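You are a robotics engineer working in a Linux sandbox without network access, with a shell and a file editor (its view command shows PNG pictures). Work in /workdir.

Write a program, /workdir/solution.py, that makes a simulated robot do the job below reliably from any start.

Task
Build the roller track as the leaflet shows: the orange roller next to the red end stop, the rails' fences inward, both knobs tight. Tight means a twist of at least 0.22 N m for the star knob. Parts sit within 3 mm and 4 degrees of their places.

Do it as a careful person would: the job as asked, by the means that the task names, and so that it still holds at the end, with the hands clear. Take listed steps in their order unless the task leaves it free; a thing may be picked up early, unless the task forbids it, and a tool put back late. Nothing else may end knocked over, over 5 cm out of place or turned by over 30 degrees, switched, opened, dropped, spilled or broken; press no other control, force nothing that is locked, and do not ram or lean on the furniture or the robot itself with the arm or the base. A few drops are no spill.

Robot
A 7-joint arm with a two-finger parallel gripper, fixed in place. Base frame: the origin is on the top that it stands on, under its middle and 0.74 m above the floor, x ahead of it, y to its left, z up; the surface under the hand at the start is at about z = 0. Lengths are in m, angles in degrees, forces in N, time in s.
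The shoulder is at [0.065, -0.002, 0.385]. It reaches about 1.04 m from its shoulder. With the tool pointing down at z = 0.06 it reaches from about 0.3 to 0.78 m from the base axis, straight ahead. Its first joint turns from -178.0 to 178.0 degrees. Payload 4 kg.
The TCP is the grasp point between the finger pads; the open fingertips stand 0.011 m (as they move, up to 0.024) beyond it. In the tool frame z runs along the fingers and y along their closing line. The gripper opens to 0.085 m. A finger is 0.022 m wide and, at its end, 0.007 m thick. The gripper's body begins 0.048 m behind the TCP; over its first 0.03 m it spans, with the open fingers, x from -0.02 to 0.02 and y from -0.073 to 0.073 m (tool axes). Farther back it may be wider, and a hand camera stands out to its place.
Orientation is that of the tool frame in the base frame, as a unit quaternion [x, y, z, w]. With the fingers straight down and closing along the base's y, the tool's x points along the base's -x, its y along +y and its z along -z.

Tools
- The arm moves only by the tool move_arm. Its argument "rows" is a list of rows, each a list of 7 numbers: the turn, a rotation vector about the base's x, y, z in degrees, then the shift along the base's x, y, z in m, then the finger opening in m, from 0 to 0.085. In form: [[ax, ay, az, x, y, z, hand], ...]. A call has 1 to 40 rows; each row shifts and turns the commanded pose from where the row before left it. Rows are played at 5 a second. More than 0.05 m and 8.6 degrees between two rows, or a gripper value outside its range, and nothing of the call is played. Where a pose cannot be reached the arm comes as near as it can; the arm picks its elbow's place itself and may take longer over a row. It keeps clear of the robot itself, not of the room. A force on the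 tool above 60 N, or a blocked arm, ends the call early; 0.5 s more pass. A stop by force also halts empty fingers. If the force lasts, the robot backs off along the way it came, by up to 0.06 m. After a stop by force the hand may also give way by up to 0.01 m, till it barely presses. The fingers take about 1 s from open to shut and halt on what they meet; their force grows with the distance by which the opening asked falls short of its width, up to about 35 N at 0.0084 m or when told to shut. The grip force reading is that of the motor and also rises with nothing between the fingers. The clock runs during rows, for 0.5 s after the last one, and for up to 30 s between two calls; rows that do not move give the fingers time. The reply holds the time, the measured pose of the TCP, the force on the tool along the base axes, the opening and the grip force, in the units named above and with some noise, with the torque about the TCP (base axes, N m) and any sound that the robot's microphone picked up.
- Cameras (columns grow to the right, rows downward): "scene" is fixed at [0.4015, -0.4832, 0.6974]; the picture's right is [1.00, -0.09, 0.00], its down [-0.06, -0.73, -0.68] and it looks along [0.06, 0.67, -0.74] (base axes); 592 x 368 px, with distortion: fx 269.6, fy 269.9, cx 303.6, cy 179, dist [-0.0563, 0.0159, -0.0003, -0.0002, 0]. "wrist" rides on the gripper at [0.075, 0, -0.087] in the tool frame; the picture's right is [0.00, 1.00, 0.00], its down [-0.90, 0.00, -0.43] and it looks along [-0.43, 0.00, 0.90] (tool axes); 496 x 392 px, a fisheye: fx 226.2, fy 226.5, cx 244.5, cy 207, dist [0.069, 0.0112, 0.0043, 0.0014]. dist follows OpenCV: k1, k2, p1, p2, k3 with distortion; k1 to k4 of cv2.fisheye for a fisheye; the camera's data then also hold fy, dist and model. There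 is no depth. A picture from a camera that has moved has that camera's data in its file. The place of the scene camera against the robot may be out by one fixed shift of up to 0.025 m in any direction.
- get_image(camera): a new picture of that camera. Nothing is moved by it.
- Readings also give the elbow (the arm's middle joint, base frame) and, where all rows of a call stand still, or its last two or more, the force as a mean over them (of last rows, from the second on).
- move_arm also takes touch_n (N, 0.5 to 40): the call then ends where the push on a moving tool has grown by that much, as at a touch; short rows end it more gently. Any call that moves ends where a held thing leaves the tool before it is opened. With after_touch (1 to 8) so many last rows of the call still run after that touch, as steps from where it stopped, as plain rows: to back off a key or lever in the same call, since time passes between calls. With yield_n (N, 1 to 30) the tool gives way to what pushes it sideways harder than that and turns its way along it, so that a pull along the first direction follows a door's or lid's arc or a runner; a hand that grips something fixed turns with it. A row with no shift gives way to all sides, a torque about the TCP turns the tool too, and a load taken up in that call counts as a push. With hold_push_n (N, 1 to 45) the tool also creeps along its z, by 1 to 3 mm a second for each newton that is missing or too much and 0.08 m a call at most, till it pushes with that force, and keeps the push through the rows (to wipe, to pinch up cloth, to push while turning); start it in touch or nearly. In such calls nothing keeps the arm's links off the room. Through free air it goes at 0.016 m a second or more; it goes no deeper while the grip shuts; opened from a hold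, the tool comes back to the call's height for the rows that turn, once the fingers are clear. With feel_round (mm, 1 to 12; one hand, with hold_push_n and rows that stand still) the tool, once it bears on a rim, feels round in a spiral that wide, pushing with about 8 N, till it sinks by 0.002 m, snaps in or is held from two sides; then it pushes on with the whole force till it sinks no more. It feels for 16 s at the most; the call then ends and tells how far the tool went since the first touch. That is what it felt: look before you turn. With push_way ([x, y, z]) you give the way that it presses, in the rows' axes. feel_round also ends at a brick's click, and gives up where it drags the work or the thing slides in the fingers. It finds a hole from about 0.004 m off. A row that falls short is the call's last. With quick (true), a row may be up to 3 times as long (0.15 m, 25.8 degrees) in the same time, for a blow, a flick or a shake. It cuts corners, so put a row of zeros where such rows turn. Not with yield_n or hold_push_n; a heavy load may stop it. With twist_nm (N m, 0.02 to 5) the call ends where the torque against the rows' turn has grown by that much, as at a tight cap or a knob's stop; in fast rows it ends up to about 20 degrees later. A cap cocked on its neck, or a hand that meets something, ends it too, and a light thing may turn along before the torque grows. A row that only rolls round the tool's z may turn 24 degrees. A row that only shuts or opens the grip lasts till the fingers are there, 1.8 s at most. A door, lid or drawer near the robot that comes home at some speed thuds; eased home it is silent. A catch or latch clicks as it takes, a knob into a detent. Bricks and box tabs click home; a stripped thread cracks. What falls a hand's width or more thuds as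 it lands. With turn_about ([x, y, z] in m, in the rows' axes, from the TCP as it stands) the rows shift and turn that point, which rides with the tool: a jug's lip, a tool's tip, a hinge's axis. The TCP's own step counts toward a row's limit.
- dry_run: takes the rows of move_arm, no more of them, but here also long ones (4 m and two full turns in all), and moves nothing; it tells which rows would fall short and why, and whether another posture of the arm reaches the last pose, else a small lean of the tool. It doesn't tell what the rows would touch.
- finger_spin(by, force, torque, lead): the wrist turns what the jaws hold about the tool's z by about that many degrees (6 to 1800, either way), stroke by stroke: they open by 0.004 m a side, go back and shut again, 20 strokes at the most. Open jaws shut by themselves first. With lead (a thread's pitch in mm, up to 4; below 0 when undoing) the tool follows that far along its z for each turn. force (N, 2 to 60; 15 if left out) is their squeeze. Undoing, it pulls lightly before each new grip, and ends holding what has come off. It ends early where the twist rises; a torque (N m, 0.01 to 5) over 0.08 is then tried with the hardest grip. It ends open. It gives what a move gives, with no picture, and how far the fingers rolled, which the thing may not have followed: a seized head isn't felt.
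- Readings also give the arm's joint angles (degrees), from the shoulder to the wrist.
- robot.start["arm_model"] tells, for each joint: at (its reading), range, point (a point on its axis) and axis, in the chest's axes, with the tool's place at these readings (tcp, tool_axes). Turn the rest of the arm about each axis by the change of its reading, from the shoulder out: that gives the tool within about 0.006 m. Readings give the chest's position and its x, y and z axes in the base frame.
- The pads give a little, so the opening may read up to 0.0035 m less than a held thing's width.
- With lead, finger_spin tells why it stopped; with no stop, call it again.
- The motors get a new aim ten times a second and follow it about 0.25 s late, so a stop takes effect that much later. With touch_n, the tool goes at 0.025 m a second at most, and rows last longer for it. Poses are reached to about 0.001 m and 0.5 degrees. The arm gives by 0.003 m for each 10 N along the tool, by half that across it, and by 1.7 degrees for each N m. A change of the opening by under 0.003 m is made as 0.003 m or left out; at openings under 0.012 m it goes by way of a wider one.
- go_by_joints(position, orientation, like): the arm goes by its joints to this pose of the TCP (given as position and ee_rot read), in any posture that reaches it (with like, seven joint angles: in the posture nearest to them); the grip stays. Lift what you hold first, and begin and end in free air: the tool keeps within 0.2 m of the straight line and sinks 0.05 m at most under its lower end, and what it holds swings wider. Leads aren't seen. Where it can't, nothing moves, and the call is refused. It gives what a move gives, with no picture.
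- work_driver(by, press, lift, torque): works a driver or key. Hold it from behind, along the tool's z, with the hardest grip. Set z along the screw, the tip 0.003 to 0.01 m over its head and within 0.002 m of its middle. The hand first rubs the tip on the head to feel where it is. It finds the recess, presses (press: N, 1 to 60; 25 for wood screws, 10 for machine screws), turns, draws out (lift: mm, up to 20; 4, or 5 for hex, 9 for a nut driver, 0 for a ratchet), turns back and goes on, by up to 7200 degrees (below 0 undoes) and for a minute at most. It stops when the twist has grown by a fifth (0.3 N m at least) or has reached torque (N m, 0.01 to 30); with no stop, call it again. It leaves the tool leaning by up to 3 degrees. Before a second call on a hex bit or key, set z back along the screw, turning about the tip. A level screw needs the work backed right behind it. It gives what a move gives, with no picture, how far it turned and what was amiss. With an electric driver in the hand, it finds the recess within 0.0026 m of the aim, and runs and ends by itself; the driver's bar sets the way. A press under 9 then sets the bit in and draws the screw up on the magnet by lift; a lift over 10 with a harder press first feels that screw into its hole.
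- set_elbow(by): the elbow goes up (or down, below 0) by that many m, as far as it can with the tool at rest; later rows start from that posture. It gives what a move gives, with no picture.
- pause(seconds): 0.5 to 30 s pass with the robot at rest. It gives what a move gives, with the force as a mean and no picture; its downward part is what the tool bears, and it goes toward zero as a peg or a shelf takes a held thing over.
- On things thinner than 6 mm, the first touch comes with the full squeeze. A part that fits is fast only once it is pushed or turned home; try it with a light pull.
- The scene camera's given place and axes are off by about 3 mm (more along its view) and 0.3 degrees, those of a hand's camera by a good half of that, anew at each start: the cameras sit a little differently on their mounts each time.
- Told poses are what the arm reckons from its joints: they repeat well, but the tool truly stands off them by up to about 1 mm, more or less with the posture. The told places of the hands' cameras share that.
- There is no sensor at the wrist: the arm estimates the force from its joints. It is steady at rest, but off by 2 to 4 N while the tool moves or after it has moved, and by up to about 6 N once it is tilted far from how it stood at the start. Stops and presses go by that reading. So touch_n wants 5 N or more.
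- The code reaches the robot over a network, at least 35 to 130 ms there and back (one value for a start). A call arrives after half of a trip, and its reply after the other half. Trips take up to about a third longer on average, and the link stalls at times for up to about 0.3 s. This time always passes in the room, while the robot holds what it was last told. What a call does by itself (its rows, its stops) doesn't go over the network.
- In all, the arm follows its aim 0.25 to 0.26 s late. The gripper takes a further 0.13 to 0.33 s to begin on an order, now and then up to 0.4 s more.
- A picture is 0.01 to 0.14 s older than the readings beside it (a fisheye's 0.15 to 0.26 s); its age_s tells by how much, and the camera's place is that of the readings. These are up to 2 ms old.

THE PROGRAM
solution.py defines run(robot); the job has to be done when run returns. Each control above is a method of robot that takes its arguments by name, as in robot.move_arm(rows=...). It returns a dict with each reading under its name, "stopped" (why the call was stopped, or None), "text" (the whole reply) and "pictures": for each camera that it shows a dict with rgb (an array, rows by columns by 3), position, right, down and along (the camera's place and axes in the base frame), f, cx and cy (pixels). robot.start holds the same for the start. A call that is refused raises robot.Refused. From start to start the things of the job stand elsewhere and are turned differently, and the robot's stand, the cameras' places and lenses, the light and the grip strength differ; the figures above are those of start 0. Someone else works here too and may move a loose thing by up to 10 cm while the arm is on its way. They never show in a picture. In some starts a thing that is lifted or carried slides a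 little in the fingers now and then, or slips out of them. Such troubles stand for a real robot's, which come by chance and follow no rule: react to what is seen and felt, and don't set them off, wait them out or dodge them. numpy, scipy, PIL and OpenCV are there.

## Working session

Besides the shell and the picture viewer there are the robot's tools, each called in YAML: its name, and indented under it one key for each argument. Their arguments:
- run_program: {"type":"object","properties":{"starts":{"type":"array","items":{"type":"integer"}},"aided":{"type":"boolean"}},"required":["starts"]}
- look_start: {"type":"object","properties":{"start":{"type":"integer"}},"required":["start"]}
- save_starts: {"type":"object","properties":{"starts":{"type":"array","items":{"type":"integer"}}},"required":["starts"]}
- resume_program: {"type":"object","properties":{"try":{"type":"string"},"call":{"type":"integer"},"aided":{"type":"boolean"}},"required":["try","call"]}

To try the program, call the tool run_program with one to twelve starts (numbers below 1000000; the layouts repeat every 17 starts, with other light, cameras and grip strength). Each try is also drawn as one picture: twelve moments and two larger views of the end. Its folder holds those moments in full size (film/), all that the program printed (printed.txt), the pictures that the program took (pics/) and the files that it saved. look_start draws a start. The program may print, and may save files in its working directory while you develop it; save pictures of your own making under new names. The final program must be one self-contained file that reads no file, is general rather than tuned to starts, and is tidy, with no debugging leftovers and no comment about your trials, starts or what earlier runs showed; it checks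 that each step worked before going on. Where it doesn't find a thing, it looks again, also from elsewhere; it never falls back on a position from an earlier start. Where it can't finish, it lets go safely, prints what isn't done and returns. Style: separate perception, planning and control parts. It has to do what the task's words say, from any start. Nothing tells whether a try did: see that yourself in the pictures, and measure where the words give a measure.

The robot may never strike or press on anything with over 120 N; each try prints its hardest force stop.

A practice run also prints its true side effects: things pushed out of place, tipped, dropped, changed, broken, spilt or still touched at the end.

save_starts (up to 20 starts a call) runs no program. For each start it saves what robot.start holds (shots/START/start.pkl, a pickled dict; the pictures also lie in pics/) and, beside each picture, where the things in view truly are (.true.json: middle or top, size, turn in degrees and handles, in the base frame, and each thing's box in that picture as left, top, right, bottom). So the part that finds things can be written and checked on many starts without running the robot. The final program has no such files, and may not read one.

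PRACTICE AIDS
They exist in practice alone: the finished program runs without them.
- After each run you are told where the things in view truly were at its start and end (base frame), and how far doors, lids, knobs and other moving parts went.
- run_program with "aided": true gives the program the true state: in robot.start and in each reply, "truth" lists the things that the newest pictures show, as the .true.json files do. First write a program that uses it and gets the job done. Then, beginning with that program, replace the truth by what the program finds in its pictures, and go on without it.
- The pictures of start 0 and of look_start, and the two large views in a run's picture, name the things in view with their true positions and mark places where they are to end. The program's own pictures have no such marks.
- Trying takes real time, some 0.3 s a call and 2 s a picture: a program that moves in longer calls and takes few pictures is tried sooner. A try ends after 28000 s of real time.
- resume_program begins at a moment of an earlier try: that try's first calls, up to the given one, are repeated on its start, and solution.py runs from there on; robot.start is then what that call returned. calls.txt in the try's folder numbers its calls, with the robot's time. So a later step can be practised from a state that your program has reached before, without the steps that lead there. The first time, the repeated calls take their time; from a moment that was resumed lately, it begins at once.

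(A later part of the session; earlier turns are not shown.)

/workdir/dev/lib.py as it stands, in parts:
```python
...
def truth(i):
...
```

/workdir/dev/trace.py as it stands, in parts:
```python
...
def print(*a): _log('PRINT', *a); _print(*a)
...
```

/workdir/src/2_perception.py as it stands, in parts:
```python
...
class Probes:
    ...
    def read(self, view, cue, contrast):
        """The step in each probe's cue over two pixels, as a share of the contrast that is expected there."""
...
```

```bash
cd /workdir && cat dev/build.sh dev/trace.py dev/lib.py; cat dev/w6.py dev/p1.py; cat dev/tt.sh dev/tq.sh; ls runs | tail -30
```

```text
cd /workdir; if [ "$1" = final ]; then cat src/[1-5]*.py > solution.py; else cat src/[1-5]*.py dev/trace.py > solution.py; fi; python3 -m py_compile solution.py && wc -l solution.py


# ---- development trace (not part of the final file) ----
import pickle, sys, time, traceback
_T = {'lines': [], 'views': [], 'fits': [], 'truth': [], 'n': 0, 'state': None}
np.set_printoptions(precision=2, suppress=True, linewidth=220)
def _log(*a): _T['lines'].append(' '.join(str(x) for x in a))
def _mm(o): return np.r_[o[:3] * 1000, o[3:]]
class _Robot:
    def __init__(s, r): s.r = r; s.start = r.start; s.Refused = r.Refused
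    def __getattr__(s, name):
        def call(**k):
            out = getattr(s.r, name)(**k); _T['n'] += 1
            if out.get('truth'): _T['truth'].append((_T['n'], out['truth']))
            if 'position' in out:
                _T['state'] = out; who = [f.name for f in traceback.extract_stack()[-7:-1] if f.name not in ('play', '_pl', 'call', 'advance', 'run', 'build', 'fit_next')]
                extra = [l for l in out['text'].split('\n') if l.split(':')[0] not in ('time', 'position', 'ee_rot', 'force', 'mean force', 'ft_torque', 'grip_width', 'grip_force', 'joint angles', 'elbow', 'chest position', 'chest axes', "joints allow a turn about the tool's z of")]
                p = posture_of(told_pose(out))
                _log(f"#{_T['n']} {out['time']:.1f} {'.'.join(who)} {len(k.get('rows', []))}", [x for x in k if x not in ('rows', 'seconds', 'push_way') and k[x]] or '', out['position'], 'y%.1f p%.1f r%.1f' % (wrap(p[0] + p[3]), p[4], p[5]), 'F', out['force'], 'T', out['ft_torque'], 'g', out['grip_width'], out['grip_force'], 'J', [int(j) for j in out['joint angles']], *[e.replace('the force on the tool changed by as much as was asked', 'touch').split('; the commanded')[0] for e in extra])
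            return out
        return call
_View_init = View.__init__
def _vi(self, picture, opening, mount):
    _View_init(self, picture, opening, mount); self.number = len(_T['views']); _T['views'].append((picture, opening, tuple(mount), _T['n']))
View.__init__ = _vi
_fit = fit
def fit(body, views, others, slack, reach=10):
    r = _fit(body, views, others, slack, reach); who = [f.name for f in traceback.extract_stack()[-5:-1]]
    if body.kind != 'fingers':
        _T['fits'].append((views[0].number, body.kind, body.pose, r.body.pose, [(o.kind, o.pose) for o in others], list(slack), reach, r.support, who))
        if 'search' not in who: _log(f"    fit{len(_T['fits']) - 1} v{views[0].number} {who[-2]}.{who[-1]} {body.kind} s{r.support:.2f} n{r.seen} moved", _mm(offset(body.pose, r.body.pose)), 'at', np.round(r.body.position * 1000, 1), round(heading(r.body.pose), 1))
    return r
_play = Arm.play
def _pl(self, path, **g):
    r = _play(self, path, **g)
    _T['lines'][-1] += ' miss ' + str(np.round(np.r_[leg(path[-1], self.tool)[3:] * 1000, leg(path[-1], self.tool)[:3]], 1)); return r
Arm.play = _pl
_stock = Bench.take_stock
def _ts(self, views):
    t = time.process_time(); _stock(self, views); _log('    stock %.1fs' % (time.process_time() - t), [(b.kind, *np.round(b.position, 3).tolist(), round(heading(b.pose))) for b in self.bodies()[1:]], 'lacks', {k: self.lacks(k) for k in HANDLING if self.lacks(k)})
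Bench.take_stock = _ts
_print = print
def print(*a): _log('PRINT', *a); _print(*a)
_run = run
def run(robot):
    t = time.time()
    try: _run(_Robot(robot))
    except Exception: _log(traceback.format_exc()); raise
    finally:
        _log('real time', time.time() - t, 'cpu', time.process_time())
        open('trace.txt', 'w').write('\n'.join(_T['lines']) + '\n'); pickle.dump({k: _T[k] for k in ('views', 'fits', 'truth')}, open('trace.pkl', 'wb'))
import glob, pickle, json, sys, time
for _f in sorted(glob.glob('/workdir/src/[1-9]*.py')): exec(compile(open(_f).read(), _f, 'exec'))
np.set_printoptions(precision=2, suppress=True, linewidth=200)
def tool_of(r):
    T = np.eye(4); T[:3,:3] = Rotation.from_quat(r['ee_rot']).as_matrix(); T[:3,3] = r['position']; return T
M0 = np.eye(4); M0[:3,3] = .07506, 0, -.08727; M0[:3,:3] = Rotation.from_euler('ZYX', [90, 0, -25.48], degrees=True).as_matrix()
def mkview(l, r, err=np.zeros(3)):
    v = View(r['pictures']['wrist'], l['grip_width'], Mount(M0, np.asarray(err))); v.rgb = r['pictures']['wrist']['rgb']; return v
def oldlog(run, err=np.zeros(3)):
    return {n: mkview(l, r, err) for n, l, r in pickle.load(open(run + '/log.pkl', 'rb')) if 'wrist' in r['pictures']}
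def shot(i, err=np.zeros(3)):
    d = pickle.load(open(f'/workdir/shots/{i}/start.pkl', 'rb')); return mkview(d, d, err)
def draw(view, bodies, others=(), sc=2, hand=False, im=None):
    if im is None: im = cv2.resize(view.rgb, None, fx=sc, fy=sc, interpolation=cv2.INTER_CUBIC)
    for b in bodies:
        p = Probes(view, b, [o for o in list(bodies) + list(others) if o is not b], 2.0)
        if not len(p.pixels): continue
        m, f = p.peaks()
        for uv, mm, ff in zip(p.pixels, m, f):
            c = (0, 255, 0) if ff and abs(mm) < 0.8 else (255, 0, 255) if ff else (255, 0, 0)
            cv2.circle(im, tuple(np.rint(((uv + .5) * sc - .5) * 16).astype(int).tolist()), 14, c, -1, cv2.LINE_AA, 4)
    if hand:
        X, Y = np.meshgrid(np.arange(496.), np.arange(392.)); d, m = cast([view.hand], view.eye, view.rays(np.stack([X, Y], -1).reshape(-1, 2)))
        mk = cv2.resize(np.isfinite(d).reshape(392, 496).astype(np.uint8), None, fx=sc, fy=sc, interpolation=cv2.INTER_NEAREST)
        im[cv2.morphologyEx(mk, cv2.MORPH_GRADIENT, np.ones((2, 2))) > 0] = (0, 255, 255)
    return im
def sheet(name, ims, cols):
    ims = list(ims)
    while len(ims) % cols: ims.append(ims[0] * 0)
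    cv2.imwrite(name, np.vstack([np.hstack(ims[r:r + cols]) for r in range(0, len(ims), cols)])[..., ::-1])
def mm(o): return np.r_[o[:3] * 1000, o[3:]]
def refine_dims(make, dims, items, free, sigma=0.002, rounds=3, bias=True):
    """items: list of (view, pose, others, slack, extra) ; jointly fits dims and per-item poses"""
    dims = dict(dims); items = [list(i) for i in items]; cur = [i[1] for i in items]
    for _ in range(rounds):
        n = len(free); N = n + 6 * len(items); A = np.zeros((N, N)); b = np.zeros(N)
        for k, (v, T0, others, slack, extra) in enumerate(items):
            body = make(*extra, dims).at(cur[k]); p = Probes(v, body, others, 2.5)
            if len(p.index) < 5: continue
            m, f = p.peaks(); J = np.zeros((len(m), N)); J[:, n + 6 * k:n + 6 * k + 6] = p.levers
            for j, key in enumerate(free):
                d2 = dict(dims); d2[key] += 1e-6; loc = make(*extra, d2).at(cur[k]).edges(v.eye)[0]
                if len(loc) != len(body.edges(v.eye)[0]): continue
                J[:, j] = ((v.project(transform(cur[k], loc[p.index]))[0] - p.pixels) * p.across).sum(1) / 1e-6
            w = f / (1 + (m / 0.7) ** 2); A += (J.T * w) @ J; b += (J.T * w) @ m
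            s = slice(n + 6 * k, n + 6 * k + 6); A[s, s] += np.diag(np.array(slack, float) ** -2); b[s] -= offset(T0, cur[k]) / np.array(slack, float) ** 2
        A[:n, :n] += np.eye(n) / sigma ** 2; A += np.eye(N) * 1e-6
        x = np.linalg.solve(A, b)
        for j, key in enumerate(free): dims[key] += x[j]
        cur = [nudged(c, x[n + 6 * k:n + 6 * k + 6]) for k, c in enumerate(cur)]
    sd = np.sqrt(np.diag(np.linalg.inv(A)))[:n]
    print(' '.join(f'{k}={dims[k]*1000:.2f}({s*1000:.2f})' for k, s in zip(free, sd)))
    return dims, cur
def truth(i):
    T={}
    for j in range(i%17,57,17):
        for f in glob.glob(f'/workdir/shots/{j}/pics/*.true.json'):
            for t in json.load(open(f))['things']:
                k={'track frame':'frame','guide rail':'rail','star knob':'knob','brake roller':'orange roller'}.get(t['name'],t['name'])
                c=np.array(t['centre'][:2]); y=t['yaw']
                if k=='leaflet': y+=90; c=c-0.092*np.array([np.cos(np.radians(y)),np.sin(np.radians(y))])
                if 'roller' in k: y+=90
                if not any(np.hypot(*(c-o[:2]))<.01 for o in T.get(k,[])): T.setdefault(k,[]).append(np.r_[c,y])
    return T
def surveylog(run):
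    L=pickle.load(open(run+'/log.pkl','rb')); m=calibrate([(r['pictures']['wrist'],tool_of(l)) for n,l,r in L]); V=[]
    for n,l,r in L: v=View(r['pictures']['wrist'],l['grip_width'],m); v.rgb=r['pictures']['wrist']['rgb']; V.append(v)
    return V,m
class Trace:
    def __init__(s, run):
        s.d = pickle.load(open(glob.glob(f'/workdir/runs/{run}*/trace.pkl')[0], 'rb')); s.fits = s.d['fits']; s.cache = {}
    def view(s, n):
        if n not in s.cache:
            p, o, m, _ = s.d['views'][n]; v = View(p, o, Mount(*m)); v.rgb = p['rgb']; s.cache[n] = v
        return s.cache[n]
    def body(s, kind, P): return {**MODELS, 'stand': STAND, 'rack': RACK}[kind].at(P)
    def case(s, k):
        n, kind, guess, res, others, slack, reach, sup, who = s.fits[k]
        return s.view(n), s.body(kind, guess), s.body(kind, res), [s.body(*o) for o in others], slack, reach
    def pic(s, k, sc=2, body=None):
        v, g, r, o, _, _ = s.case(k); im = draw(v, [body or r], o, sc)
        cv2.putText(im, f'fit{k} {s.fits[k][1]} {s.fits[k][7]:.2f}', (5, 22), 0, .7, (255, 255, 255), 2); return im
def oldframepic(t,k,sc=2):
    v,g,r,o,_,_=t.case(k); rails=[pose(0,s*STUD_LINE,BEAM_TOP,90-90*s) for s in (-1,1)]
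    return t.pic(k,sc,joined(FRAME,RAIL,rails).at(r.pose))
def full_track(nrail=2, nroll=5, knobs=0):
    S=SEATS[:nroll]+SEATS[5:5+nrail]+SEATS[7:7+knobs]
    return make_track([MODELS[s.kind].at(pose(s.x,s.y,s.z,s.yaw)) for s in S])
exec(open('dev/lib.py').read())
import re
def cases():
  for run in sorted(glob.glob('runs/01[5-7]_*')):
    L=open(run+'/trace.txt').read().split('\n'); t=None; held=fr=None; nk=0
    for i,l in enumerate(L):
        m=re.match(r'\s+fit(\d+) v\d+ (\S+) (\w+)',l)
        if m and 'fit_held' in m.group(2) and m.group(3)=='knob' and (held is None or int(m.group(1))>held+1): held=int(m.group(1))
        if m and m.group(2)=='aim.locate_frame': fr=int(m.group(1))
        if 'start_knob 9' in l:
            # felt: mean of the first strokes' ends is poor; use the later strokes' centres
            cs=[]
            for q in L[i+1:]:
                if 'start_knob' in q or 'PRINT' in q and 'tight' not in q: break
                if 'stroke.set_opening' in q or 'stroke.turn' in q:
                    p=np.array(eval(re.search(r'\[-?0\.\d+, -?0\.\d+, 0\.\d+\]',q).group(0))); y,pi,ro=map(float,re.search(r' y(-?[\d.]+) p(-?[\d.]+) r(-?[\d.]+)',q).groups())
                    cs.append((upright(*p,y,pi,ro)@inverse(knob_pinch(0,round(pi))))[:2,3])
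            if len(cs)>8:
                t=t or Trace(run[5:]); yield run,t,held,fr,np.mean(cs[4:],axis=0),nk
            nk+=1
def variant(name,nk):
    parts=[MODELS[s.kind].at(pose(s.x,s.y,s.z,s.yaw)) for s in SEATS[:7]]
    b=make_track(parts)
    for s in b.solids:
        if name!='now' and s.material=='steel' and abs(abs(s.place[1,3])-STUD_LINE)<1e-3: s.traced='all'
        if 'hole' in name and s.material=='hole': s.traced='all'
        if 'cap' in name and (s.material=='dark' and isinstance(s,Rod) or s.material=='orange'): s.traced='all'
    return b
if __name__=='__main__':
  R={}
  for run,t,held,fr,felt,nk in cases():
    v,g,r,o,sl,reach=t.case(fr); o=[b for b in o if b.kind in('stand','leaflet','knob')]; T=truth(int(run.split('start')[1])); x,y,a=T['frame'][0]
    out=[]
    for name in ('now','stud','studhole','studholecap'):
        e=[]
        for d in (-.003,.003):
            guess=pose(g.position[0],g.position[1],0,heading(g.pose))@pose(d)
            f=fit(variant(name,nk).at(guess),[v],o,LOOKS['frame'].settled)
            studs=transform(f.body.pose,[[0,s*STUD_LINE,.055] for s in (-1,1)])[:,:2]; st=studs[np.linalg.norm(studs-felt,axis=1).argmin()]
            e.append((st-felt)@f.body.pose[:2,:2]*1000); R.setdefault(name,[]).append(np.r_[e[-1],f.support])
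        out.append('%s %s %.2f'%(name,np.round(np.ravel(e),1),f.support))
    print(run[5:],'p%2d'%posture_of(v.tool)[4],*out,flush=True)
  for k,v in R.items(): v=np.array(v); print(k,'mean',v.mean(0),'sd',v.std(0),'max',np.abs(v[:,:2]).max(0),'min s',v[:,2].min())
exec(open('dev/lib.py').read())
def bench_of(i):
    T=truth(i); b=Bench(); x,y,a=T['frame'][0]; b.frame=FRAME.at(pose(x,y,0,a)); x,y,a=T['leaflet'][0]; b.leaflet=LEAFLET.at(pose(x,y,0,a))
    for k in HANDLING:
        for x,y,a in T[k]:
            b.loose.append(MODELS[k].at(pose(x,y,.019 if 'roller' in k else 0,a)@(pose(y=.00375) if k=='rail' else np.eye(4))))
    return b
def P(t): p=posture_of(t); return '(r%.2f s%d p%d r%d)'%(p[1],p[3],round(p[4]),round(p[5]))
if __name__=='__main__':
  for i in map(int,sys.argv[1:]) if len(sys.argv)>1 else range(17):
    b=bench_of(i); t0=time.time(); here=tool_in([-85,.3,.32,0,-15,0]); out=[]
    for s in SEATS:
        k=s.kind; tr=plan_next(b.parts(k),{q:b.target(q) for q in b.free_seats(k)},b.bodies())
        if tr is None: out.append(k+' NONE'); break
        take=tr.part.pose@tr.grasp; put=b.target(tr.seat)@tr.put; H=HANDLING[k]
        r1=plan_route(here,backed(take,APPROACH),posture_of(here)[3],H.ready,None,b.bodies()); b.loose.remove(tr.part)
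        lo=b.target(tr.seat)@pose(*H.lookout)@tr.put
        r2=plan_route(raised(take,LIFT),lo,posture_of(take)[3],H.width,tr.part.at(tr.held),b.bodies())
        o=f'{k[:2]} {P(take)}{P(put)} z'+('%.2f'%r1[0][2,3] if r1 else 'NOROUTE')+'/'+('%.2f'%r2[0][2,3] if r2 else 'NOROUTE')
        if k=='rail': o+=' x%.2f'%tr.grasp[0,3]
        b.fitted[tr.seat]=inverse(b.frame.pose)@b.target(tr.seat); here=backed(put,.07)
        if k=='knob':
            st=plan_strokes(b.target(tr.seat)[:3,3],b.bodies(but=tr.seat)); o+=' st p%d %d'%(st.pitch,st.start-st.end) if st else ' NOSTROKE'
        if k!='steel roller' or s==SEATS[3] or 'NO' in o: out.append(o)
    print(i,'%.0fs'%(time.time()-t0),' | '.join(out),flush=True)
# compact trace: tt.sh run from to
sed -n "$2,$3p" /workdir/runs/$1/trace.txt | sed 's/ J \[[^]]*\]//; s/stops so far: [0-9]*, the hardest at [0-9]* N//; s/stopped in row/stop/; s/the torque against the turn grew by as much as was asked/TW/' | grep -v "survey\|shoot.rest" | cut -c1-${4:-190}
# tightening lines where the fingers are prised or near: tq.sh run
grep "stroke\.\(turn\|resists\)\|resists\.\|PRINT\|stroke.set_opening" /workdir/runs/$1/trace.txt | sed 's/ J \[[^]]*\]//; s/stops so far: [0-9]*, the hardest at [0-9]* N//; s/stopped in row/stop/; s/the torque grew by the amount asked/TW/; s/miss.*//; s/tighten\.//g; s/\[0\.[0-9]*, -\?0\.[0-9]*, /[/' 
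014_start0
014_start15
014_start4
014_start5
015_start103
015_start104
015_start105
015_start108
015_start109
015_start110
015_start111
015_start112
015_start113
015_start114
015_start115
015_start116
016_start208
016_start216
017_start204
017_start205
017_start206
017_start207
017_start209
017_start210
017_start211
017_start212
017_start213
017_start214
017_start215
017_start225
```

```bash
cd /workdir && cat runs/017_start212/printed.txt; grep -n "stock\|PRINT" runs/017_start212/trace.txt | cut -c1-600 | head -40
```

```text
Setback: the hand can't get at the steel roller
Setback: the hand can't get at the steel roller
Setback: the hand can't get at the steel roller
Setback: the hand can't get at the steel roller
Setback: the hand can't get at the steel roller
Setback: the hand can't get at the rail
The roller track is built.
11:    stock 12.8s [('leaflet', 0.499, 0.25, -0.001, -2), ('orange roller', 0.331, 0.682, 0.02, 0), ('rail', 0.333, 0.101, -0.0, -5), ('rail', 0.295, -0.029, -0.0, 3), ('knob', 0.394, -0.116, -0.0, -22), ('knob', 0.257, -0.192, -0.0, 32), ('steel roller', 0.33, 0.626, 0.019, 0), ('steel roller', 0.332, 0.739, 0.017, 179), ('steel roller', 0.33, 0.514, 0.019, 0), ('steel roller', 0.33, 0.57, 0.019, 180), ('frame', 0.331, 0.301, -0.001, -90)] lacks {}
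79:PRINT Setback: the hand can't get at the steel roller
91:    stock 12.4s [('leaflet', 0.5, 0.248, 0.001, -2), ('orange roller', 0.331, 0.682, 0.02, 0), ('rail', 0.335, 0.1, -0.0, -5), ('rail', 0.295, -0.029, -0.0, 3), ('knob', 0.394, -0.116, -0.0, -21), ('knob', 0.257, -0.192, -0.0, 32), ('steel roller', 0.332, 0.739, 0.018, 0), ('frame', 0.331, 0.301, -0.001, -90), ('steel roller', 0.332, 0.421, 0.037, 0), ('steel roller', 0.331, 0.365, 0.037, 0), ('steel roller', 0.331, 0.253, 0.037, 0)] lacks {}
92:PRINT Setback: the hand can't get at the steel roller
104:    stock 12.2s [('leaflet', 0.499, 0.248, 0.001, -2), ('orange roller', 0.332, 0.68, 0.021, 180), ('rail', 0.335, 0.101, -0.0, -5), ('rail', 0.295, -0.028, -0.0, 3), ('knob', 0.394, -0.116, -0.0, -22), ('knob', 0.257, -0.192, -0.0, 33), ('steel roller', 0.332, 0.739, 0.018, 179), ('frame', 0.331, 0.301, -0.001, -90), ('steel roller', 0.331, 0.421, 0.037, 0), ('steel roller', 0.331, 0.365, 0.037, 0), ('steel roller', 0.331, 0.253, 0.037, 0)] lacks {}
105:PRINT Setback: the hand can't get at the steel roller
117:    stock 12.8s [('leaflet', 0.499, 0.248, 0.002, -2), ('orange roller', 0.331, 0.682, 0.019, 0), ('rail', 0.333, 0.101, -0.0, -5), ('rail', 0.295, -0.028, -0.0, 3), ('knob', 0.394, -0.116, -0.0, 37), ('knob', 0.257, -0.192, -0.0, 32), ('steel roller', 0.332, 0.738, 0.018, 179), ('frame', 0.331, 0.301, -0.001, -90), ('steel roller', 0.331, 0.421, 0.037, 0), ('steel roller', 0.331, 0.365, 0.037, 0), ('steel roller', 0.331, 0.253, 0.037, 0)] lacks {}
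118:PRINT Setback: the hand can't get at the steel roller
130:    stock 12.2s [('leaflet', 0.499, 0.248, 0.002, -2), ('orange roller', 0.331, 0.682, 0.02, 0), ('rail', 0.333, 0.101, -0.0, -5), ('rail', 0.296, -0.028, -0.0, 3), ('knob', 0.394, -0.116, -0.0, 36), ('knob', 0.257, -0.192, -0.0, 31), ('steel roller', 0.332, 0.74, 0.017, -1), ('frame', 0.331, 0.301, -0.001, -90), ('steel roller', 0.331, 0.421, 0.037, 0), ('steel roller', 0.331, 0.365, 0.037, 0), ('steel roller', 0.331, 0.253, 0.037, 0)] lacks {}
131:PRINT Setback: the hand can't get at the steel roller
143:    stock 12.2s [('leaflet', 0.499, 0.248, 0.002, -2), ('orange roller', 0.331, 0.682, 0.02, 180), ('rail', 0.335, 0.101, -0.0, -5), ('rail', 0.314, 0.103, -0.0, -5), ('knob', 0.394, -0.116, -0.0, -22), ('knob', 0.257, -0.192, -0.0, 32), ('steel roller', 0.332, 0.739, 0.018, 179), ('frame', 0.331, 0.301, -0.001, -90), ('steel roller', 0.331, 0.421, 0.037, 0), ('steel roller', 0.331, 0.365, 0.037, 0), ('steel roller', 0.331, 0.253, 0.037, 0)] lacks {}
197:PRINT Setback: the hand can't get at the rail
209:    stock 8.4s [('leaflet', 0.499, 0.248, 0.002, -2), ('rail', 0.335, 0.101, -0.0, -5), ('rail', 0.295, -0.028, -0.0, 3), ('knob', 0.394, -0.116, -0.0, -22), ('knob', 0.257, -0.192, -0.0, 32), ('frame', 0.331, 0.301, -0.001, -90), ('steel roller', 0.331, 0.421, 0.037, 0), ('steel roller', 0.331, 0.365, 0.037, 0), ('steel roller', 0.331, 0.253, 0.037, 0), ('steel roller', 0.331, 0.309, 0.037, 0), ('orange roller', 0.331, 0.197, 0.037, 0)] lacks {}
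428:PRINT The roller track is built.
```

```bash
cd /workdir && time python3 dev/p1.py 2>&1 | cut -c1-420
```

```text
0 4s st (r0.59 s-62 p0 r0)(r0.31 s-29 p0 r0) z0.13/0.12 | or (r0.64 s-65 p0 r0)(r0.31 s-28 p0 r-9) z0.13/0.12 | ra (r0.36 s23 p0 r0)(r0.28 s43 p0 r0) z0.13/0.16 x0.00 | ra (r0.26 s4 p6 r0)(r0.39 s-115 p6 r0) z0.15/0.16 x0.00 | kn (r0.45 s20 p0 r0)(r0.26 s30 p0 r0) z0.15/0.16 st p0 240 | kn (r0.35 s-17 p0 r0)(r0.42 s30 p0 r0) z0.17/0.16 st p0 240
1 7s st (r0.52 s-65 p0 r0)(r0.25 s-28 p0 r-3) z0.13/0.12 | or (r0.59 s-64 p5 r0)(r0.27 s-21 p5 r-9) z0.13/0.12 | ra (r0.35 s28 p12 r0)(r0.26 s32 p12 r0) z0.13/0.16 x0.00 | ra (r0.25 s22 p0 r0)(r0.34 s-116 p0 r0) z0.15/0.16 x0.00 | kn (r0.57 s-11 p12 r0)(r0.25 s22 p12 r0) z0.24/0.22 st p18 120 | kn (r0.38 s4 p0 r0)(r0.36 s30 p0 r0) z0.17/0.16 st p0 240
2 4s st (r0.62 s-69 p0 r0)(r0.30 s-42 p0 r0) z0.13/0.12 | or (r0.67 s-70 p0 r0)(r0.30 s-41 p0 r-9) z0.13/0.12 | ra (r0.31 s-8 p0 r0)(r0.29 s29 p0 r0) z0.13/0.16 x0.00 | ra (r0.26 s10 p3 r0)(r0.38 s-127 p3 r0) z0.15/0.16 x0.00 | kn (r0.27 s2 p0 r0)(r0.28 s30 p0 r0) z0.15/0.16 st p0 240 | kn (r0.43 s-1 p0 r0)(r0.41 s30 p0 r0) z0.17/0.16 st p0 240
3 5s st (r0.59 s-62 p0 r0)(r0.31 s-29 p0 r0) z0.13/0.12 | or (r0.64 s-65 p0 r0)(r0.31 s-28 p0 r-9) z0.13/0.12 | ra (r0.32 s5 p0 r0)(r0.28 s43 p0 r0) z0.13/0.16 x0.00 | ra (r0.26 s17 p3 r0)(r0.40 s-117 p3 r0) z0.15/0.16 x0.00 | kn (r0.25 s-18 p3 r0)(r0.28 s28 p3 r0) z0.15/0.16 st p0 240 | kn (r0.32 s-15 p0 r0)(r0.42 s30 p0 r0) z0.17/0.16 st p0 240
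4 5s st (r0.68 s-66 p0 r0)(r0.37 s-43 p0 r0) z0.13/0.12 | or (r0.70 s-67 p0 r6)(r0.37 s-42 p0 r-9) z0.13/0.12 | ra (r0.28 s-22 p0 r0)(r0.35 s32 p0 r0) z0.13/0.16 x0.00 | ra (r0.30 s26 p0 r0)(r0.46 s-130 p0 r0) z0.15/0.16 x0.00 | kn (r0.26 s19 p27 r0)(r0.48 s21 p27 r0) z0.15/0.19 st p0 240 | kn (r0.26 s-18 p0 r0)(r0.48 s30 p0 r0) z0.16/0.16 st p0 240
5 10s st (r0.49 s-59 p5 r0)(r0.25 s-11 p5 r0) z0.13/0.12 | or (r0.54 s-62 p5 r0)(r0.25 s-10 p5 r-9) z0.13/0.12 | ra (r0.41 s38 p21 r0)(r0.26 s32 p21 r0) z0.13/0.16 x0.01 | ra (r0.27 s27 p0 r0)(r0.32 s-108 p0 r0) z0.15/0.16 x0.00 | kn (r0.59 s21 p21 r0)(r0.26 s17 p21 r0) z0.18/0.16 st p25 120 | kn (r0.38 s-21 p0 r0)(r0.34 s30 p0 r0) z0.17/0.16 st p0 240
6 6s st (r0.35 s-39 p0 r0)(r0.31 s28 p0 r0) z0.13/0.12 | or (r0.39 s-46 p0 r0)(r0.31 s29 p0 r-9) z0.13/0.12 | ra (r0.45 s-114 p12 r0)(r0.25 s-48 p12 r0) z0.13/0.16 x-0.00 | ra (r0.45 s56 p0 r0)(r0.36 s-74 p0 r0) z0.15/0.16 x0.00 | kn (r0.65 s5 p12 r0)(r0.26 s22 p12 r0) z0.15/0.16 st p18 120 | kn (r0.57 s5 p0 r0)(r0.39 s30 p0 r0) z0.17/0.16 st p0 240
7 7s st (r0.50 s-57 p0 r0)(r0.27 s-10 p0 r0) z0.13/0.12 | or (r0.55 s-60 p0 r0)(r0.27 s-9 p0 r-9) z0.13/0.12 | ra (r0.44 s46 p12 r0)(r0.25 s48 p12 r0) z0.13/0.16 x0.00 | ra (r0.29 s33 p0 r0)(r0.36 s-105 p0 r0) z0.15/0.16 x0.00 | kn (r0.48 s15 p12 r0)(r0.26 s22 p12 r0) z0.15/0.16 st p18 120 | kn (r0.33 s-4 p0 r0)(r0.39 s30 p0 r0) z0.17/0.16 st p0 240
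8 4s st (r0.68 s-66 p0 r0)(r0.37 s-43 p0 r0) z0.13/0.12 | or (r0.70 s-67 p0 r6)(r0.37 s-42 p0 r-9) z0.13/0.12 | ra (r0.28 s-21 p0 r0)(r0.35 s32 p0 r0) z0.13/0.16 x0.00 | ra (r0.26 s14 p3 r0)(r0.45 s-128 p3 r0) z0.15/0.16 x0.00 | kn (r0.27 s17 p0 r0)(r0.34 s30 p0 r0) z0.15/0.16 st p0 240 | kn (r0.35 s-3 p0 r0)(r0.48 s30 p0 r0) z0.17/0.16 st p0 240
9 3s st (r0.55 s-60 p0 r0)(r0.29 s-20 p0 r0) z0.13/0.12 | or (r0.60 s-63 p0 r0)(r0.29 s-19 p0 r-9) z0.13/0.12 | ra (r0.27 s27 p3 r0)(r0.25 s48 p3 r0) z0.14/0.16 x0.00 | ra (r0.39 s17 p0 r0)(r0.38 s-113 p0 r0) z0.15/0.16 x0.00 | kn (r0.49 s-14 p6 r0)(r0.26 s26 p6 r0) z0.15/0.16 st p8 120 | kn (r0.35 s-4 p0 r0)(r0.40 s30 p0 r0) z0.17/0.16 st p0 240
10 4s st (r0.59 s-62 p0 r0)(r0.31 s-29 p0 r0) z0.13/0.12 | or (r0.64 s-65 p0 r0)(r0.31 s-28 p0 r-9) z0.13/0.12 | ra (r0.31 s19 p0 r0)(r0.28 s43 p0 r0) z0.13/0.16 x0.00 | ra (r0.26 s11 p6 r0)(r0.39 s-115 p6 r0) z0.15/0.16 x0.00 | kn (r0.28 s28 p0 r0)(r0.26 s30 p0 r0) z0.15/0.16 st p0 240 | kn (r0.51 s-23 p0 r0)(r0.42 s30 p0 r0) z0.17/0.16 st p0 240
11 5s st (r0.50 s-57 p0 r0)(r0.27 s-10 p0 r0) z0.13/0.12 | or (r0.55 s-60 p0 r0)(r0.27 s-9 p0 r-9) z0.13/0.12 | ra (r0.48 s22 p12 r0)(r0.25 s48 p12 r0) z0.13/0.16 x0.00 | ra (r0.27 s25 p0 r0)(r0.36 s74 p0 r0) z0.15/0.16 x-0.00 | kn (r0.50 s12 p12 r0)(r0.26 s22 p12 r0) z0.15/0.16 st p18 120 | kn (r0.27 s-5 p0 r0)(r0.39 s30 p0 r0) z0.17/0.16 st p0 240
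12 4s st (r0.52 s-65 p0 r0)(r0.25 s-28 p0 r-3) z0.13/0.12 | or (r0.59 s-64 p5 r0)(r0.27 s-21 p5 r-9) z0.13/0.12 | ra (r0.26 s26 p12 r0)(r0.26 s32 p12 r0) z0.13/0.19 x0.00 | ra (r0.28 s43 p0 r0)(r0.34 s-116 p0 r0) z0.15/0.16 x0.00 | kn (r0.42 s22 p12 r0)(r0.25 s22 p12 r0) z0.15/0.16 st p18 120 | kn (r0.44 s-8 p0 r0)(r0.36 s30 p0 r0) z0.17/0.16 st p0 240
13 2s st (r0.59 s-62 p0 r0)(r0.31 s-29 p0 r0) z0.13/0.12 | or (r0.64 s-65 p0 r0)(r0.31 s-28 p0 r-9) z0.13/0.12 | ra (r0.25 s19 p3 r0)(r0.29 s41 p3 r0) z0.14/0.16 x0.00 | ra (r0.27 s0 p6 r0)(r0.39 s-115 p6 r0) z0.15/0.16 x0.00 | kn (r0.30 s-13 p0 r0)(r0.26 s30 p0 r0) z0.15/0.16 st p0 240 | kn (r0.33 s-28 p0 r0)(r0.42 s30 p0 r0) z0.17/0.16 st p0 240
14 3s st (r0.68 s-66 p0 r0)(r0.37 s-43 p0 r0) z0.13/0.12 | or (r0.70 s-67 p0 r6)(r0.37 s-42 p0 r-9) z0.13/0.12 | ra (r0.36 s-20 p0 r0)(r0.35 s32 p0 r0) z0.13/0.16 x0.00 | ra (r0.26 s-18 p3 r0)(r0.45 s-128 p3 r0) z0.15/0.16 x0.00 | kn (r0.28 s-22 p0 r0)(r0.34 s30 p0 r0) z0.15/0.16 st p0 240 | kn (r0.39 s5 p0 r0)(r0.48 s30 p0 r0) z0.17/0.16 st p0 240
15 4s st (r0.48 s-53 p0 r0)(r0.29 s-1 p0 r0) z0.13/0.12 | or (r0.52 s-56 p0 r0)(r0.29 s0 p0 r-9) z0.13/0.12 | ra (r0.40 s34 p15 r0)(r0.25 s55 p15 r0) z0.13/0.16 x0.00 | ra (r0.32 s36 p0 r0)(r0.37 s-98 p0 r0) z0.15/0.16 x0.00 | kn (r0.68 s26 p12 r0)(r0.26 s22 p12 r0) z0.15/0.16 st p18 120 | kn (r0.39 s-17 p0 r0)(r0.39 s30 p0 r0) z0.17/0.16 st p0 240
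16 3s st (r0.55 s-60 p0 r0)(r0.29 s-20 p0 r0) z0.13/0.12 | or (r0.60 s-63 p0 r0)(r0.29 s-19 p0 r-9) z0.13/0.12 | ra (r0.32 s28 p3 r0)(r0.25 s48 p3 r0) z0.14/0.16 x0.00 | ra (r0.25 s17 p6 r0)(r0.40 s62 p6 r0) z0.15/0.16 x-0.00 | kn (r0.38 s-6 p6 r0)(r0.26 s26 p6 r0) z0.15/0.16 st p8 120 | kn (r0.45 s1 p0 r0)(r0.40 s30 p0 r0) z0.17/0.16 st p0 240
real	1m19.976s
user	1m18.954s
sys	0m1.148s
```

```bash
cd /workdir && python3 - <<'E'
exec(open('dev/lib.py').read())
for i in range(17):
    T=truth(i); print(i,'frame',np.round(T['frame'][0],3).tolist(),'steel',[np.round(x[:2],3).tolist() for x in T['steel roller']],'or',np.round(T['orange roller'][0],3).tolist())
E
```

```text
0 frame [0.33, 0.2, -90.0] steel [[0.33, 0.637], [0.33, 0.413], [0.33, 0.525], [0.33, 0.469]] or [0.33, 0.581, 0.0]
1 frame [0.28, 0.15, -90.0] steel [[0.28, 0.587], [0.28, 0.363], [0.28, 0.475], [0.28, 0.419]] or [0.28, 0.531, 0.0]
2 frame [0.28, 0.25, -90.0] steel [[0.28, 0.687], [0.28, 0.463], [0.28, 0.575], [0.28, 0.519]] or [0.28, 0.631, 0.0]
3 frame [0.33, 0.2, -90.0] steel [[0.33, 0.637], [0.33, 0.413], [0.33, 0.525], [0.33, 0.469]] or [0.33, 0.581, 0.0]
4 frame [0.33, 0.3, -90.0] steel [[0.33, 0.737], [0.33, 0.513], [0.33, 0.625], [0.33, 0.569]] or [0.33, 0.681, 0.0]
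5 frame [0.28, 0.1, -90.0] steel [[0.28, 0.537], [0.28, 0.313], [0.28, 0.425], [0.28, 0.369]] or [0.28, 0.481, 0.0]
6 frame [0.33, -0.1, -90.0] steel [[0.33, 0.337], [0.33, 0.113], [0.33, 0.225], [0.33, 0.169]] or [0.33, 0.281, 0.0]
7 frame [0.33, 0.1, -90.0] steel [[0.33, 0.537], [0.33, 0.313], [0.33, 0.425], [0.33, 0.369]] or [0.33, 0.481, 0.0]
8 frame [0.33, 0.3, -90.0] steel [[0.33, 0.737], [0.33, 0.513], [0.33, 0.625], [0.33, 0.569]] or [0.33, 0.681, 0.0]
9 frame [0.33, 0.15, -90.0] steel [[0.33, 0.587], [0.33, 0.363], [0.33, 0.475], [0.33, 0.419]] or [0.33, 0.531, 0.0]
10 frame [0.33, 0.2, -90.0] steel [[0.33, 0.637], [0.33, 0.413], [0.33, 0.525], [0.33, 0.469]] or [0.33, 0.581, 0.0]
11 frame [0.33, 0.1, -90.0] steel [[0.33, 0.537], [0.33, 0.313], [0.33, 0.425], [0.33, 0.369]] or [0.33, 0.481, 0.0]
12 frame [0.28, 0.15, -90.0] steel [[0.28, 0.587], [0.28, 0.363], [0.28, 0.475], [0.28, 0.419]] or [0.28, 0.531, 0.0]
13 frame [0.33, 0.2, -90.0] steel [[0.33, 0.637], [0.33, 0.413], [0.33, 0.525], [0.33, 0.469]] or [0.33, 0.581, 0.0]
14 frame [0.33, 0.3, -90.0] steel [[0.33, 0.737], [0.33, 0.513], [0.33, 0.625], [0.33, 0.569]] or [0.33, 0.681, 0.0]
15 frame [0.304, -0.163, -135.0] steel [[0.613, 0.146], [0.455, -0.012], [0.534, 0.067], [0.494, 0.028]] or [0.573, 0.107, -45.0]
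16 frame [0.33, 0.15, -90.0] steel [[0.33, 0.587], [0.33, 0.363], [0.33, 0.475], [0.33, 0.419]] or [0.33, 0.531, 0.0]
```

```bash
cd /workdir && cat runs/017_start209/printed.txt; grep -n "start_knob" runs/017_start209/trace.txt | sed 's/ J \[[^]]*\]//' | cut -c1-420; cat dev/w7.py
```

```text
Setback: the right knob does not go into its seat
Setback: the right knob does not go into its seat
Setback: the right knob does not go into its seat
Setback: the knob does not get tight
Setback: the fingers did not shut on the knob
Setback: the fingers did not shut on the knob
Not done: right knob not tight, left knob not fitted
188:#165 248.4 put.start_knob.follow 1  [0.1787, 0.1112, 0.1191] y72.2 p21.1 r-0.2 F [0.5, -0.5, 0.6] T [0.08, 0.06, -0.08] g 0.0325 41.4 miss [-0.7  0.5 -0.6 -0.2 -0.  -0. ]
189:#166 249.6 put.start_knob.feel_to 1 ['touch_n'] [0.179, 0.1105, 0.1131] y72.1 p21.0 r-0.1 F [-1.1, -0.8, 3.5] T [0.12, -0.05, -0.1] g 0.0325 42.3 stopped in row 1: touch miss [-0.4 -0.2  5.9 -0.1  0.  -0.1]
190:#167 266.6 put.start_knob 3 ['feel_round', 'hold_push_n'] [0.1761, 0.1099, 0.1131] y72.7 p21.2 r-0.0 F [4.8, -2.5, 6.5] T [-0.09, 0.31, -0.17] g 0.0325 41.9 the tool went since the first touch: [-0.0029, -0.0006, 0.0] miss [-2.9 -0.6  0.  -0.1  0.1  0.6]
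197:#172 270.9 put.start_knob.follow 1  [0.1787, 0.11, 0.1196] y72.3 p20.9 r0.1 F [1.9, 1.4, 1.4] T [-0.12, 0.28, -0.02] g 0.0325 41.9 miss [ 0.5 -0.4 -0.3  0.   0.2 -0.2]
198:#173 272.1 put.start_knob.feel_to 1 ['touch_n'] [0.1778, 0.1111, 0.1132] y72.3 p20.9 r-0.3 F [1.2, -0.2, 2.0] T [0.07, 0.25, -0.11] g 0.0325 42.1 stopped in row 1: touch miss [-0.4  0.7  5.8 -0.1 -0.2 -0.1]
199:#174 289.2 put.start_knob 3 ['feel_round', 'hold_push_n'] [0.1834, 0.1088, 0.1132] y72.4 p20.7 r-0.6 F [2.4, -0.8, 9.9] T [0.25, -0.17, -0.13] g 0.0325 41.7 the tool went since the first touch: [0.0049, -0.0018, 0.0001] miss [ 5.6 -2.3 -0.   0.1 -0.3  0.1]
206:#179 293.6 put.start_knob.follow 1  [0.1784, 0.1099, 0.1195] y72.6 p21.1 r0.2 F [0.7, -0.4, 2.0] T [0.2, -0.01, -0.11] g 0.0325 41.5 miss [ 0.1 -0.1 -0.2 -0.3  0.3  0.3]
207:#180 294.8 put.start_knob.feel_to 1 ['touch_n'] [0.1787, 0.11, 0.1131] y72.0 p20.9 r-0.2 F [2.1, -0.7, 2.2] T [0.17, 0.1, -0.25] g 0.0325 41.5 stopped in row 1: touch miss [ 0.4 -0.   5.9 -0.2 -0.2 -0.3]
208:#181 311.9 put.start_knob 3 ['feel_round', 'hold_push_n'] [0.1849, 0.1094, 0.1133] y72.0 p20.6 r-0.1 F [0.6, 3.0, 9.4] T [0.0, 0.27, -0.05] g 0.0325 42.0 the tool went since the first touch: [0.0064, -0.0008, 0.0001] miss [ 6.2 -0.6  0.2  0.3 -0.  -0. ]
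240:#214 381.1 put.start_knob.follow 1  [0.18, 0.1108, 0.1197] y72.7 p20.9 r0.1 F [1.5, -1.6, 1.4] T [0.2, 0.11, -0.15] g 0.0325 41.7 miss [ 0.3 -0.4 -0.   0.2  0.1  0.3]
241:#215 382.3 put.start_knob.feel_to 1 ['touch_n'] [0.1791, 0.1113, 0.1131] y72.5 p21.3 r0.0 F [-1.2, 0.4, 3.4] T [0.12, -0.2, 0.0] g 0.0325 41.6 stopped in row 1: touch miss [-0.6  0.1  5.9 -0.1  0.1  0.2]
242:#216 399.5 put.start_knob 3 ['feel_round', 'hold_push_n'] [0.1761, 0.111, 0.1127] y71.6 p21.6 r-0.2 F [2.5, -1.3, 8.7] T [-0.18, 0.27, -0.07] g 0.0325 42.1 the tool went since the first touch: [-0.0029, -0.0004, 0.0] miss [-3.  -0.3 -0.4 -0.4 -0.1 -1. ]
249:#221 403.6 put.start_knob.follow 1  [0.1782, 0.111, 0.1195] y72.8 p21.1 r-0.1 F [0.5, 0.2, 0.7] T [0.06, 0.09, -0.14] g 0.0325 41.8 miss [-0.1 -0.2 -0.  -0.   0.   0.2]
250:#222 404.7 put.start_knob.feel_to 1 ['touch_n'] [0.178, 0.1112, 0.1129] y72.7 p21.1 r0.1 F [1.8, -1.8, 1.6] T [0.18, 0.26, -0.16] g 0.0325 42.5 stopped in row 1: touch miss [-0.3 -0.   5.9  0.   0.1  0.1]
251:#223 421.6 put.start_knob 3 ['feel_round', 'hold_push_n'] [0.1831, 0.1093, 0.113] y72.7 p20.9 r0.0 F [0.7, 1.0, 6.2] T [0.2, 0.15, -0.2] g 0.0325 42.4 the tool went since the first touch: [0.005, -0.0018, 0.0] miss [ 5.1 -1.9  0.1  0.2 -0.1  0. ]
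258:#228 425.7 put.start_knob.follow 1  [0.1787, 0.1111, 0.1188] y72.3 p21.0 r-0.2 F [-0.8, -0.3, 1.8] T [0.09, -0.12, -0.03] g 0.0325 41.8 miss [ 0.1  0.8 -0.2 -0.1 -0.2  0.1]
259:#229 426.8 put.start_knob.feel_to 1 ['touch_n'] [0.1791, 0.111, 0.1129] y72.2 p20.9 r0.3 F [0.1, -1.7, 3.5] T [0.27, 0.02, -0.09] g 0.0325 41.7 stopped in row 1: touch miss [ 0.5  0.7  6.4  0.1  0.3 -0. ]
260:#230 443.8 put.start_knob 3 ['feel_round', 'hold_push_n'] [0.1844, 0.1091, 0.113] y72.3 p20.8 r0.4 F [1.6, 1.7, 4.0] T [-0.05, 0.26, -0.22] g 0.0325 42.0 the tool went since the first touch: [0.0055, -0.0017, 0.0] miss [ 5.3 -1.9  0.1  0.1  0.1  0.1]
292:#263 508.9 put.start_knob.follow 1  [0.1799, 0.1112, 0.12] y71.9 p21.1 r-0.5 F [2.0, -0.2, 1.1] T [0.07, 0.16, -0.1] g 0.0325 41.9 miss [ 0.3  0.3 -0.4 -0.5 -0.4 -0.3]
293:#264 510.1 put.start_knob.feel_to 1 ['touch_n'] [0.1801, 0.1112, 0.1135] y72.4 p20.9 r0.1 F [1.1, 1.8, 2.7] T [-0.01, -0.06, -0.07] g 0.0325 42.0 stopped in row 1: touch miss [ 0.5  0.3  5.6 -0.   0.1  0.2]
294:#265 527.2 put.start_knob 3 ['feel_round', 'hold_push_n'] [0.177, 0.1108, 0.1134] y71.1 p21.3 r-0.1 F [3.4, -2.6, 9.7] T [-0.02, 0.11, -0.19] g 0.0325 41.6 the tool went since the first touch: [-0.0028, -0.0003, -0.0001] miss [-3.1 -0.4 -0.1 -0.5 -0.1 -1.2]
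301:#270 531.3 put.start_knob.follow 1  [0.1782, 0.111, 0.1199] y72.9 p21.0 r0.0 F [0.8, -0.3, 0.6] T [0.17, 0.05, -0.06] g 0.0325 42.0 miss [ 0.  -0.2 -0.4 -0.1  0.1  0.1]
302:#271 532.5 put.start_knob.feel_to 1 ['touch_n'] [0.1789, 0.1115, 0.1137] y72.9 p21.0 r0.0 F [0.1, -0.1, 2.5] T [0.16, 0.0, -0.08] g 0.0325 41.9 stopped in row 1: touch miss [ 0.7  0.3  5.9 -0.1  0.1  0.1]
303:#272 549.6 put.start_knob 3 ['feel_round', 'hold_push_n'] [0.1842, 0.1094, 0.1134] y72.7 p21.1 r0.1 F [1.6, 1.7, 9.1] T [-0.11, 0.21, -0.02] g 0.0325 41.4 the tool went since the first touch: [0.0051, -0.0021, 0.0] miss [ 5.3 -2.1 -0.3 -0.1  0.1 -0.2]
310:#277 553.6 put.start_knob.follow 1  [0.1788, 0.1113, 0.1194] y72.4 p20.9 r-0.3 F [0.1, -0.9, 1.9] T [0.17, -0.04, -0.07] g 0.0325 41.7 miss [-0.1  0.2 -0.1 -0.2 -0.3 -0.1]
311:#278 554.8 put.start_knob.feel_to 1 ['touch_n'] [0.18, 0.1112, 0.1137] y72.5 p20.8 r0.3 F [0.0, -0.2, 2.7] T [0.1, -0.02, -0.11] g 0.0325 41.9 stopped in row 1: touch miss [ 1.1  0.1  6.7  0.   0.2 -0. ]
312:#279 571.9 put.start_knob 3 ['feel_round', 'hold_push_n'] [0.1861, 0.1101, 0.1134] y72.3 p20.6 r0.3 F [1.7, 1.4, 9.5] T [0.11, 0.08, -0.23] g 0.0325 41.9 the tool went since the first touch: [0.0061, -0.0011, 0.0] miss [ 6.1 -1.1 -0.3  0.2 -0.1 -0.2]
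344:#312 645.2 put.start_knob.follow 1  [0.1794, 0.11, 0.1186] y71.8 p21.3 r-0.2 F [0.3, -0.6, 1.1] T [-0.05, 0.03, -0.03] g 0.0325 41.6 miss [-0.3 -0.2 -0.5 -0.2 -0.2 -0.2]
345:#313 646.4 put.start_knob.feel_to 1 ['touch_n'] [0.1796, 0.1105, 0.1126] y72.2 p21.2 r-0.1 F [0.9, -0.3, 1.4] T [0.11, 0.19, -0.1] g 0.0325 42.2 stopped in row 1: touch miss [-0.1  0.3  6.  -0.  -0.1  0.2]
346:#314 663.5 put.start_knob 3 ['feel_round', 'hold_push_n'] [0.1769, 0.1098, 0.1125] y71.2 p21.2 r-0.1 F [2.7, -2.7, 7.2] T [-0.17, 0.24, -0.3] g 0.0325 42.1 the tool went since the first touch: [-0.0028, -0.0004, 0.0] miss [-2.7 -0.7 -0.1 -0.  -0.  -1. ]
353:#319 667.8 put.start_knob.follow 1  [0.1791, 0.1133, 0.1196] y72.9 p21.0 r-0.3 F [0.5, 0.3, -0.9] T [-0.01, -0.06, -0.08] g 0.0325 41.4 miss [-0.1 -0.2 -0.2 -0.1 -0.3 -0.1]
354:#320 669.0 put.start_knob.feel_to 1 ['touch_n'] [0.1795, 0.1138, 0.1127] y72.9 p21.1 r-0.4 F [1.7, -0.2, 0.6] T [0.08, 0.09, -0.17] g 0.0325 41.8 stopped in row 1: touch miss [ 0.3  0.3  5.4 -0.2 -0.4 -0.2]
355:#321 681.5 put.start_knob 3 ['feel_round', 'hold_push_n'] [0.1825, 0.1184, 0.0987] y73.4 p20.5 r0.1 F [-0.8, -1.6, 1.5] T [0.19, -0.11, 0.02] g 0.0325 42.1 the tool went since the first touch: [0.0027, 0.0047, -0.0138] stopped in row 3: it sank and bears again, or is held from two sides miss [  3.    4.6 -14.    0.6   0.2   0.5]
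356:#322 683.8 put.start_knob 9 ['hold_push_n'] [0.187, 0.1148, 0.0987] y13.3 p20.5 r-0.0 F [0.9, 2.6, 1.8] T [-0.18, 0.03, -0.03] g 0.0325 41.7 miss [ 1.7  0.7 -0.  -0.1  0.  -0.1]
import re,glob,sys,numpy as np
out={'knob':[],'knobtop':[],'rail':[],'railtop':[],'roller':[]}
for f in sorted(glob.glob(f'/workdir/runs/{sys.argv[1]}*/trace.txt')):
    for l in open(f):
        if not l.startswith('#') or 'put.' not in l: continue
        z=float(re.search(r'\[-?0\.\d+, -?0\.\d+, (0\.\d+)\]',l).group(1))*1000
        if 'feel_to' in l:
            m=float(re.search(r'miss \[([^\]]*)\]',l).group(1).split()[2])
            if 'start_knob' in l: g=z-m-float(sys.argv[2]); (z-g>9.5) and out['knobtop'].append(z-g)
            elif 'lay_rail' in l: out['rail' if m<3 else 'railtop'].append(m-1)
            else: out['roller'].append(m-1)
        if 'start_knob 9' in l: out['knob'].append(z-g)
for k,v in out.items(): print(k,len(v),np.sort(v).round(1).tolist() if len(v)<40 else np.percentile(v,[0,5,25,50,75,95,100]).round(1))
```

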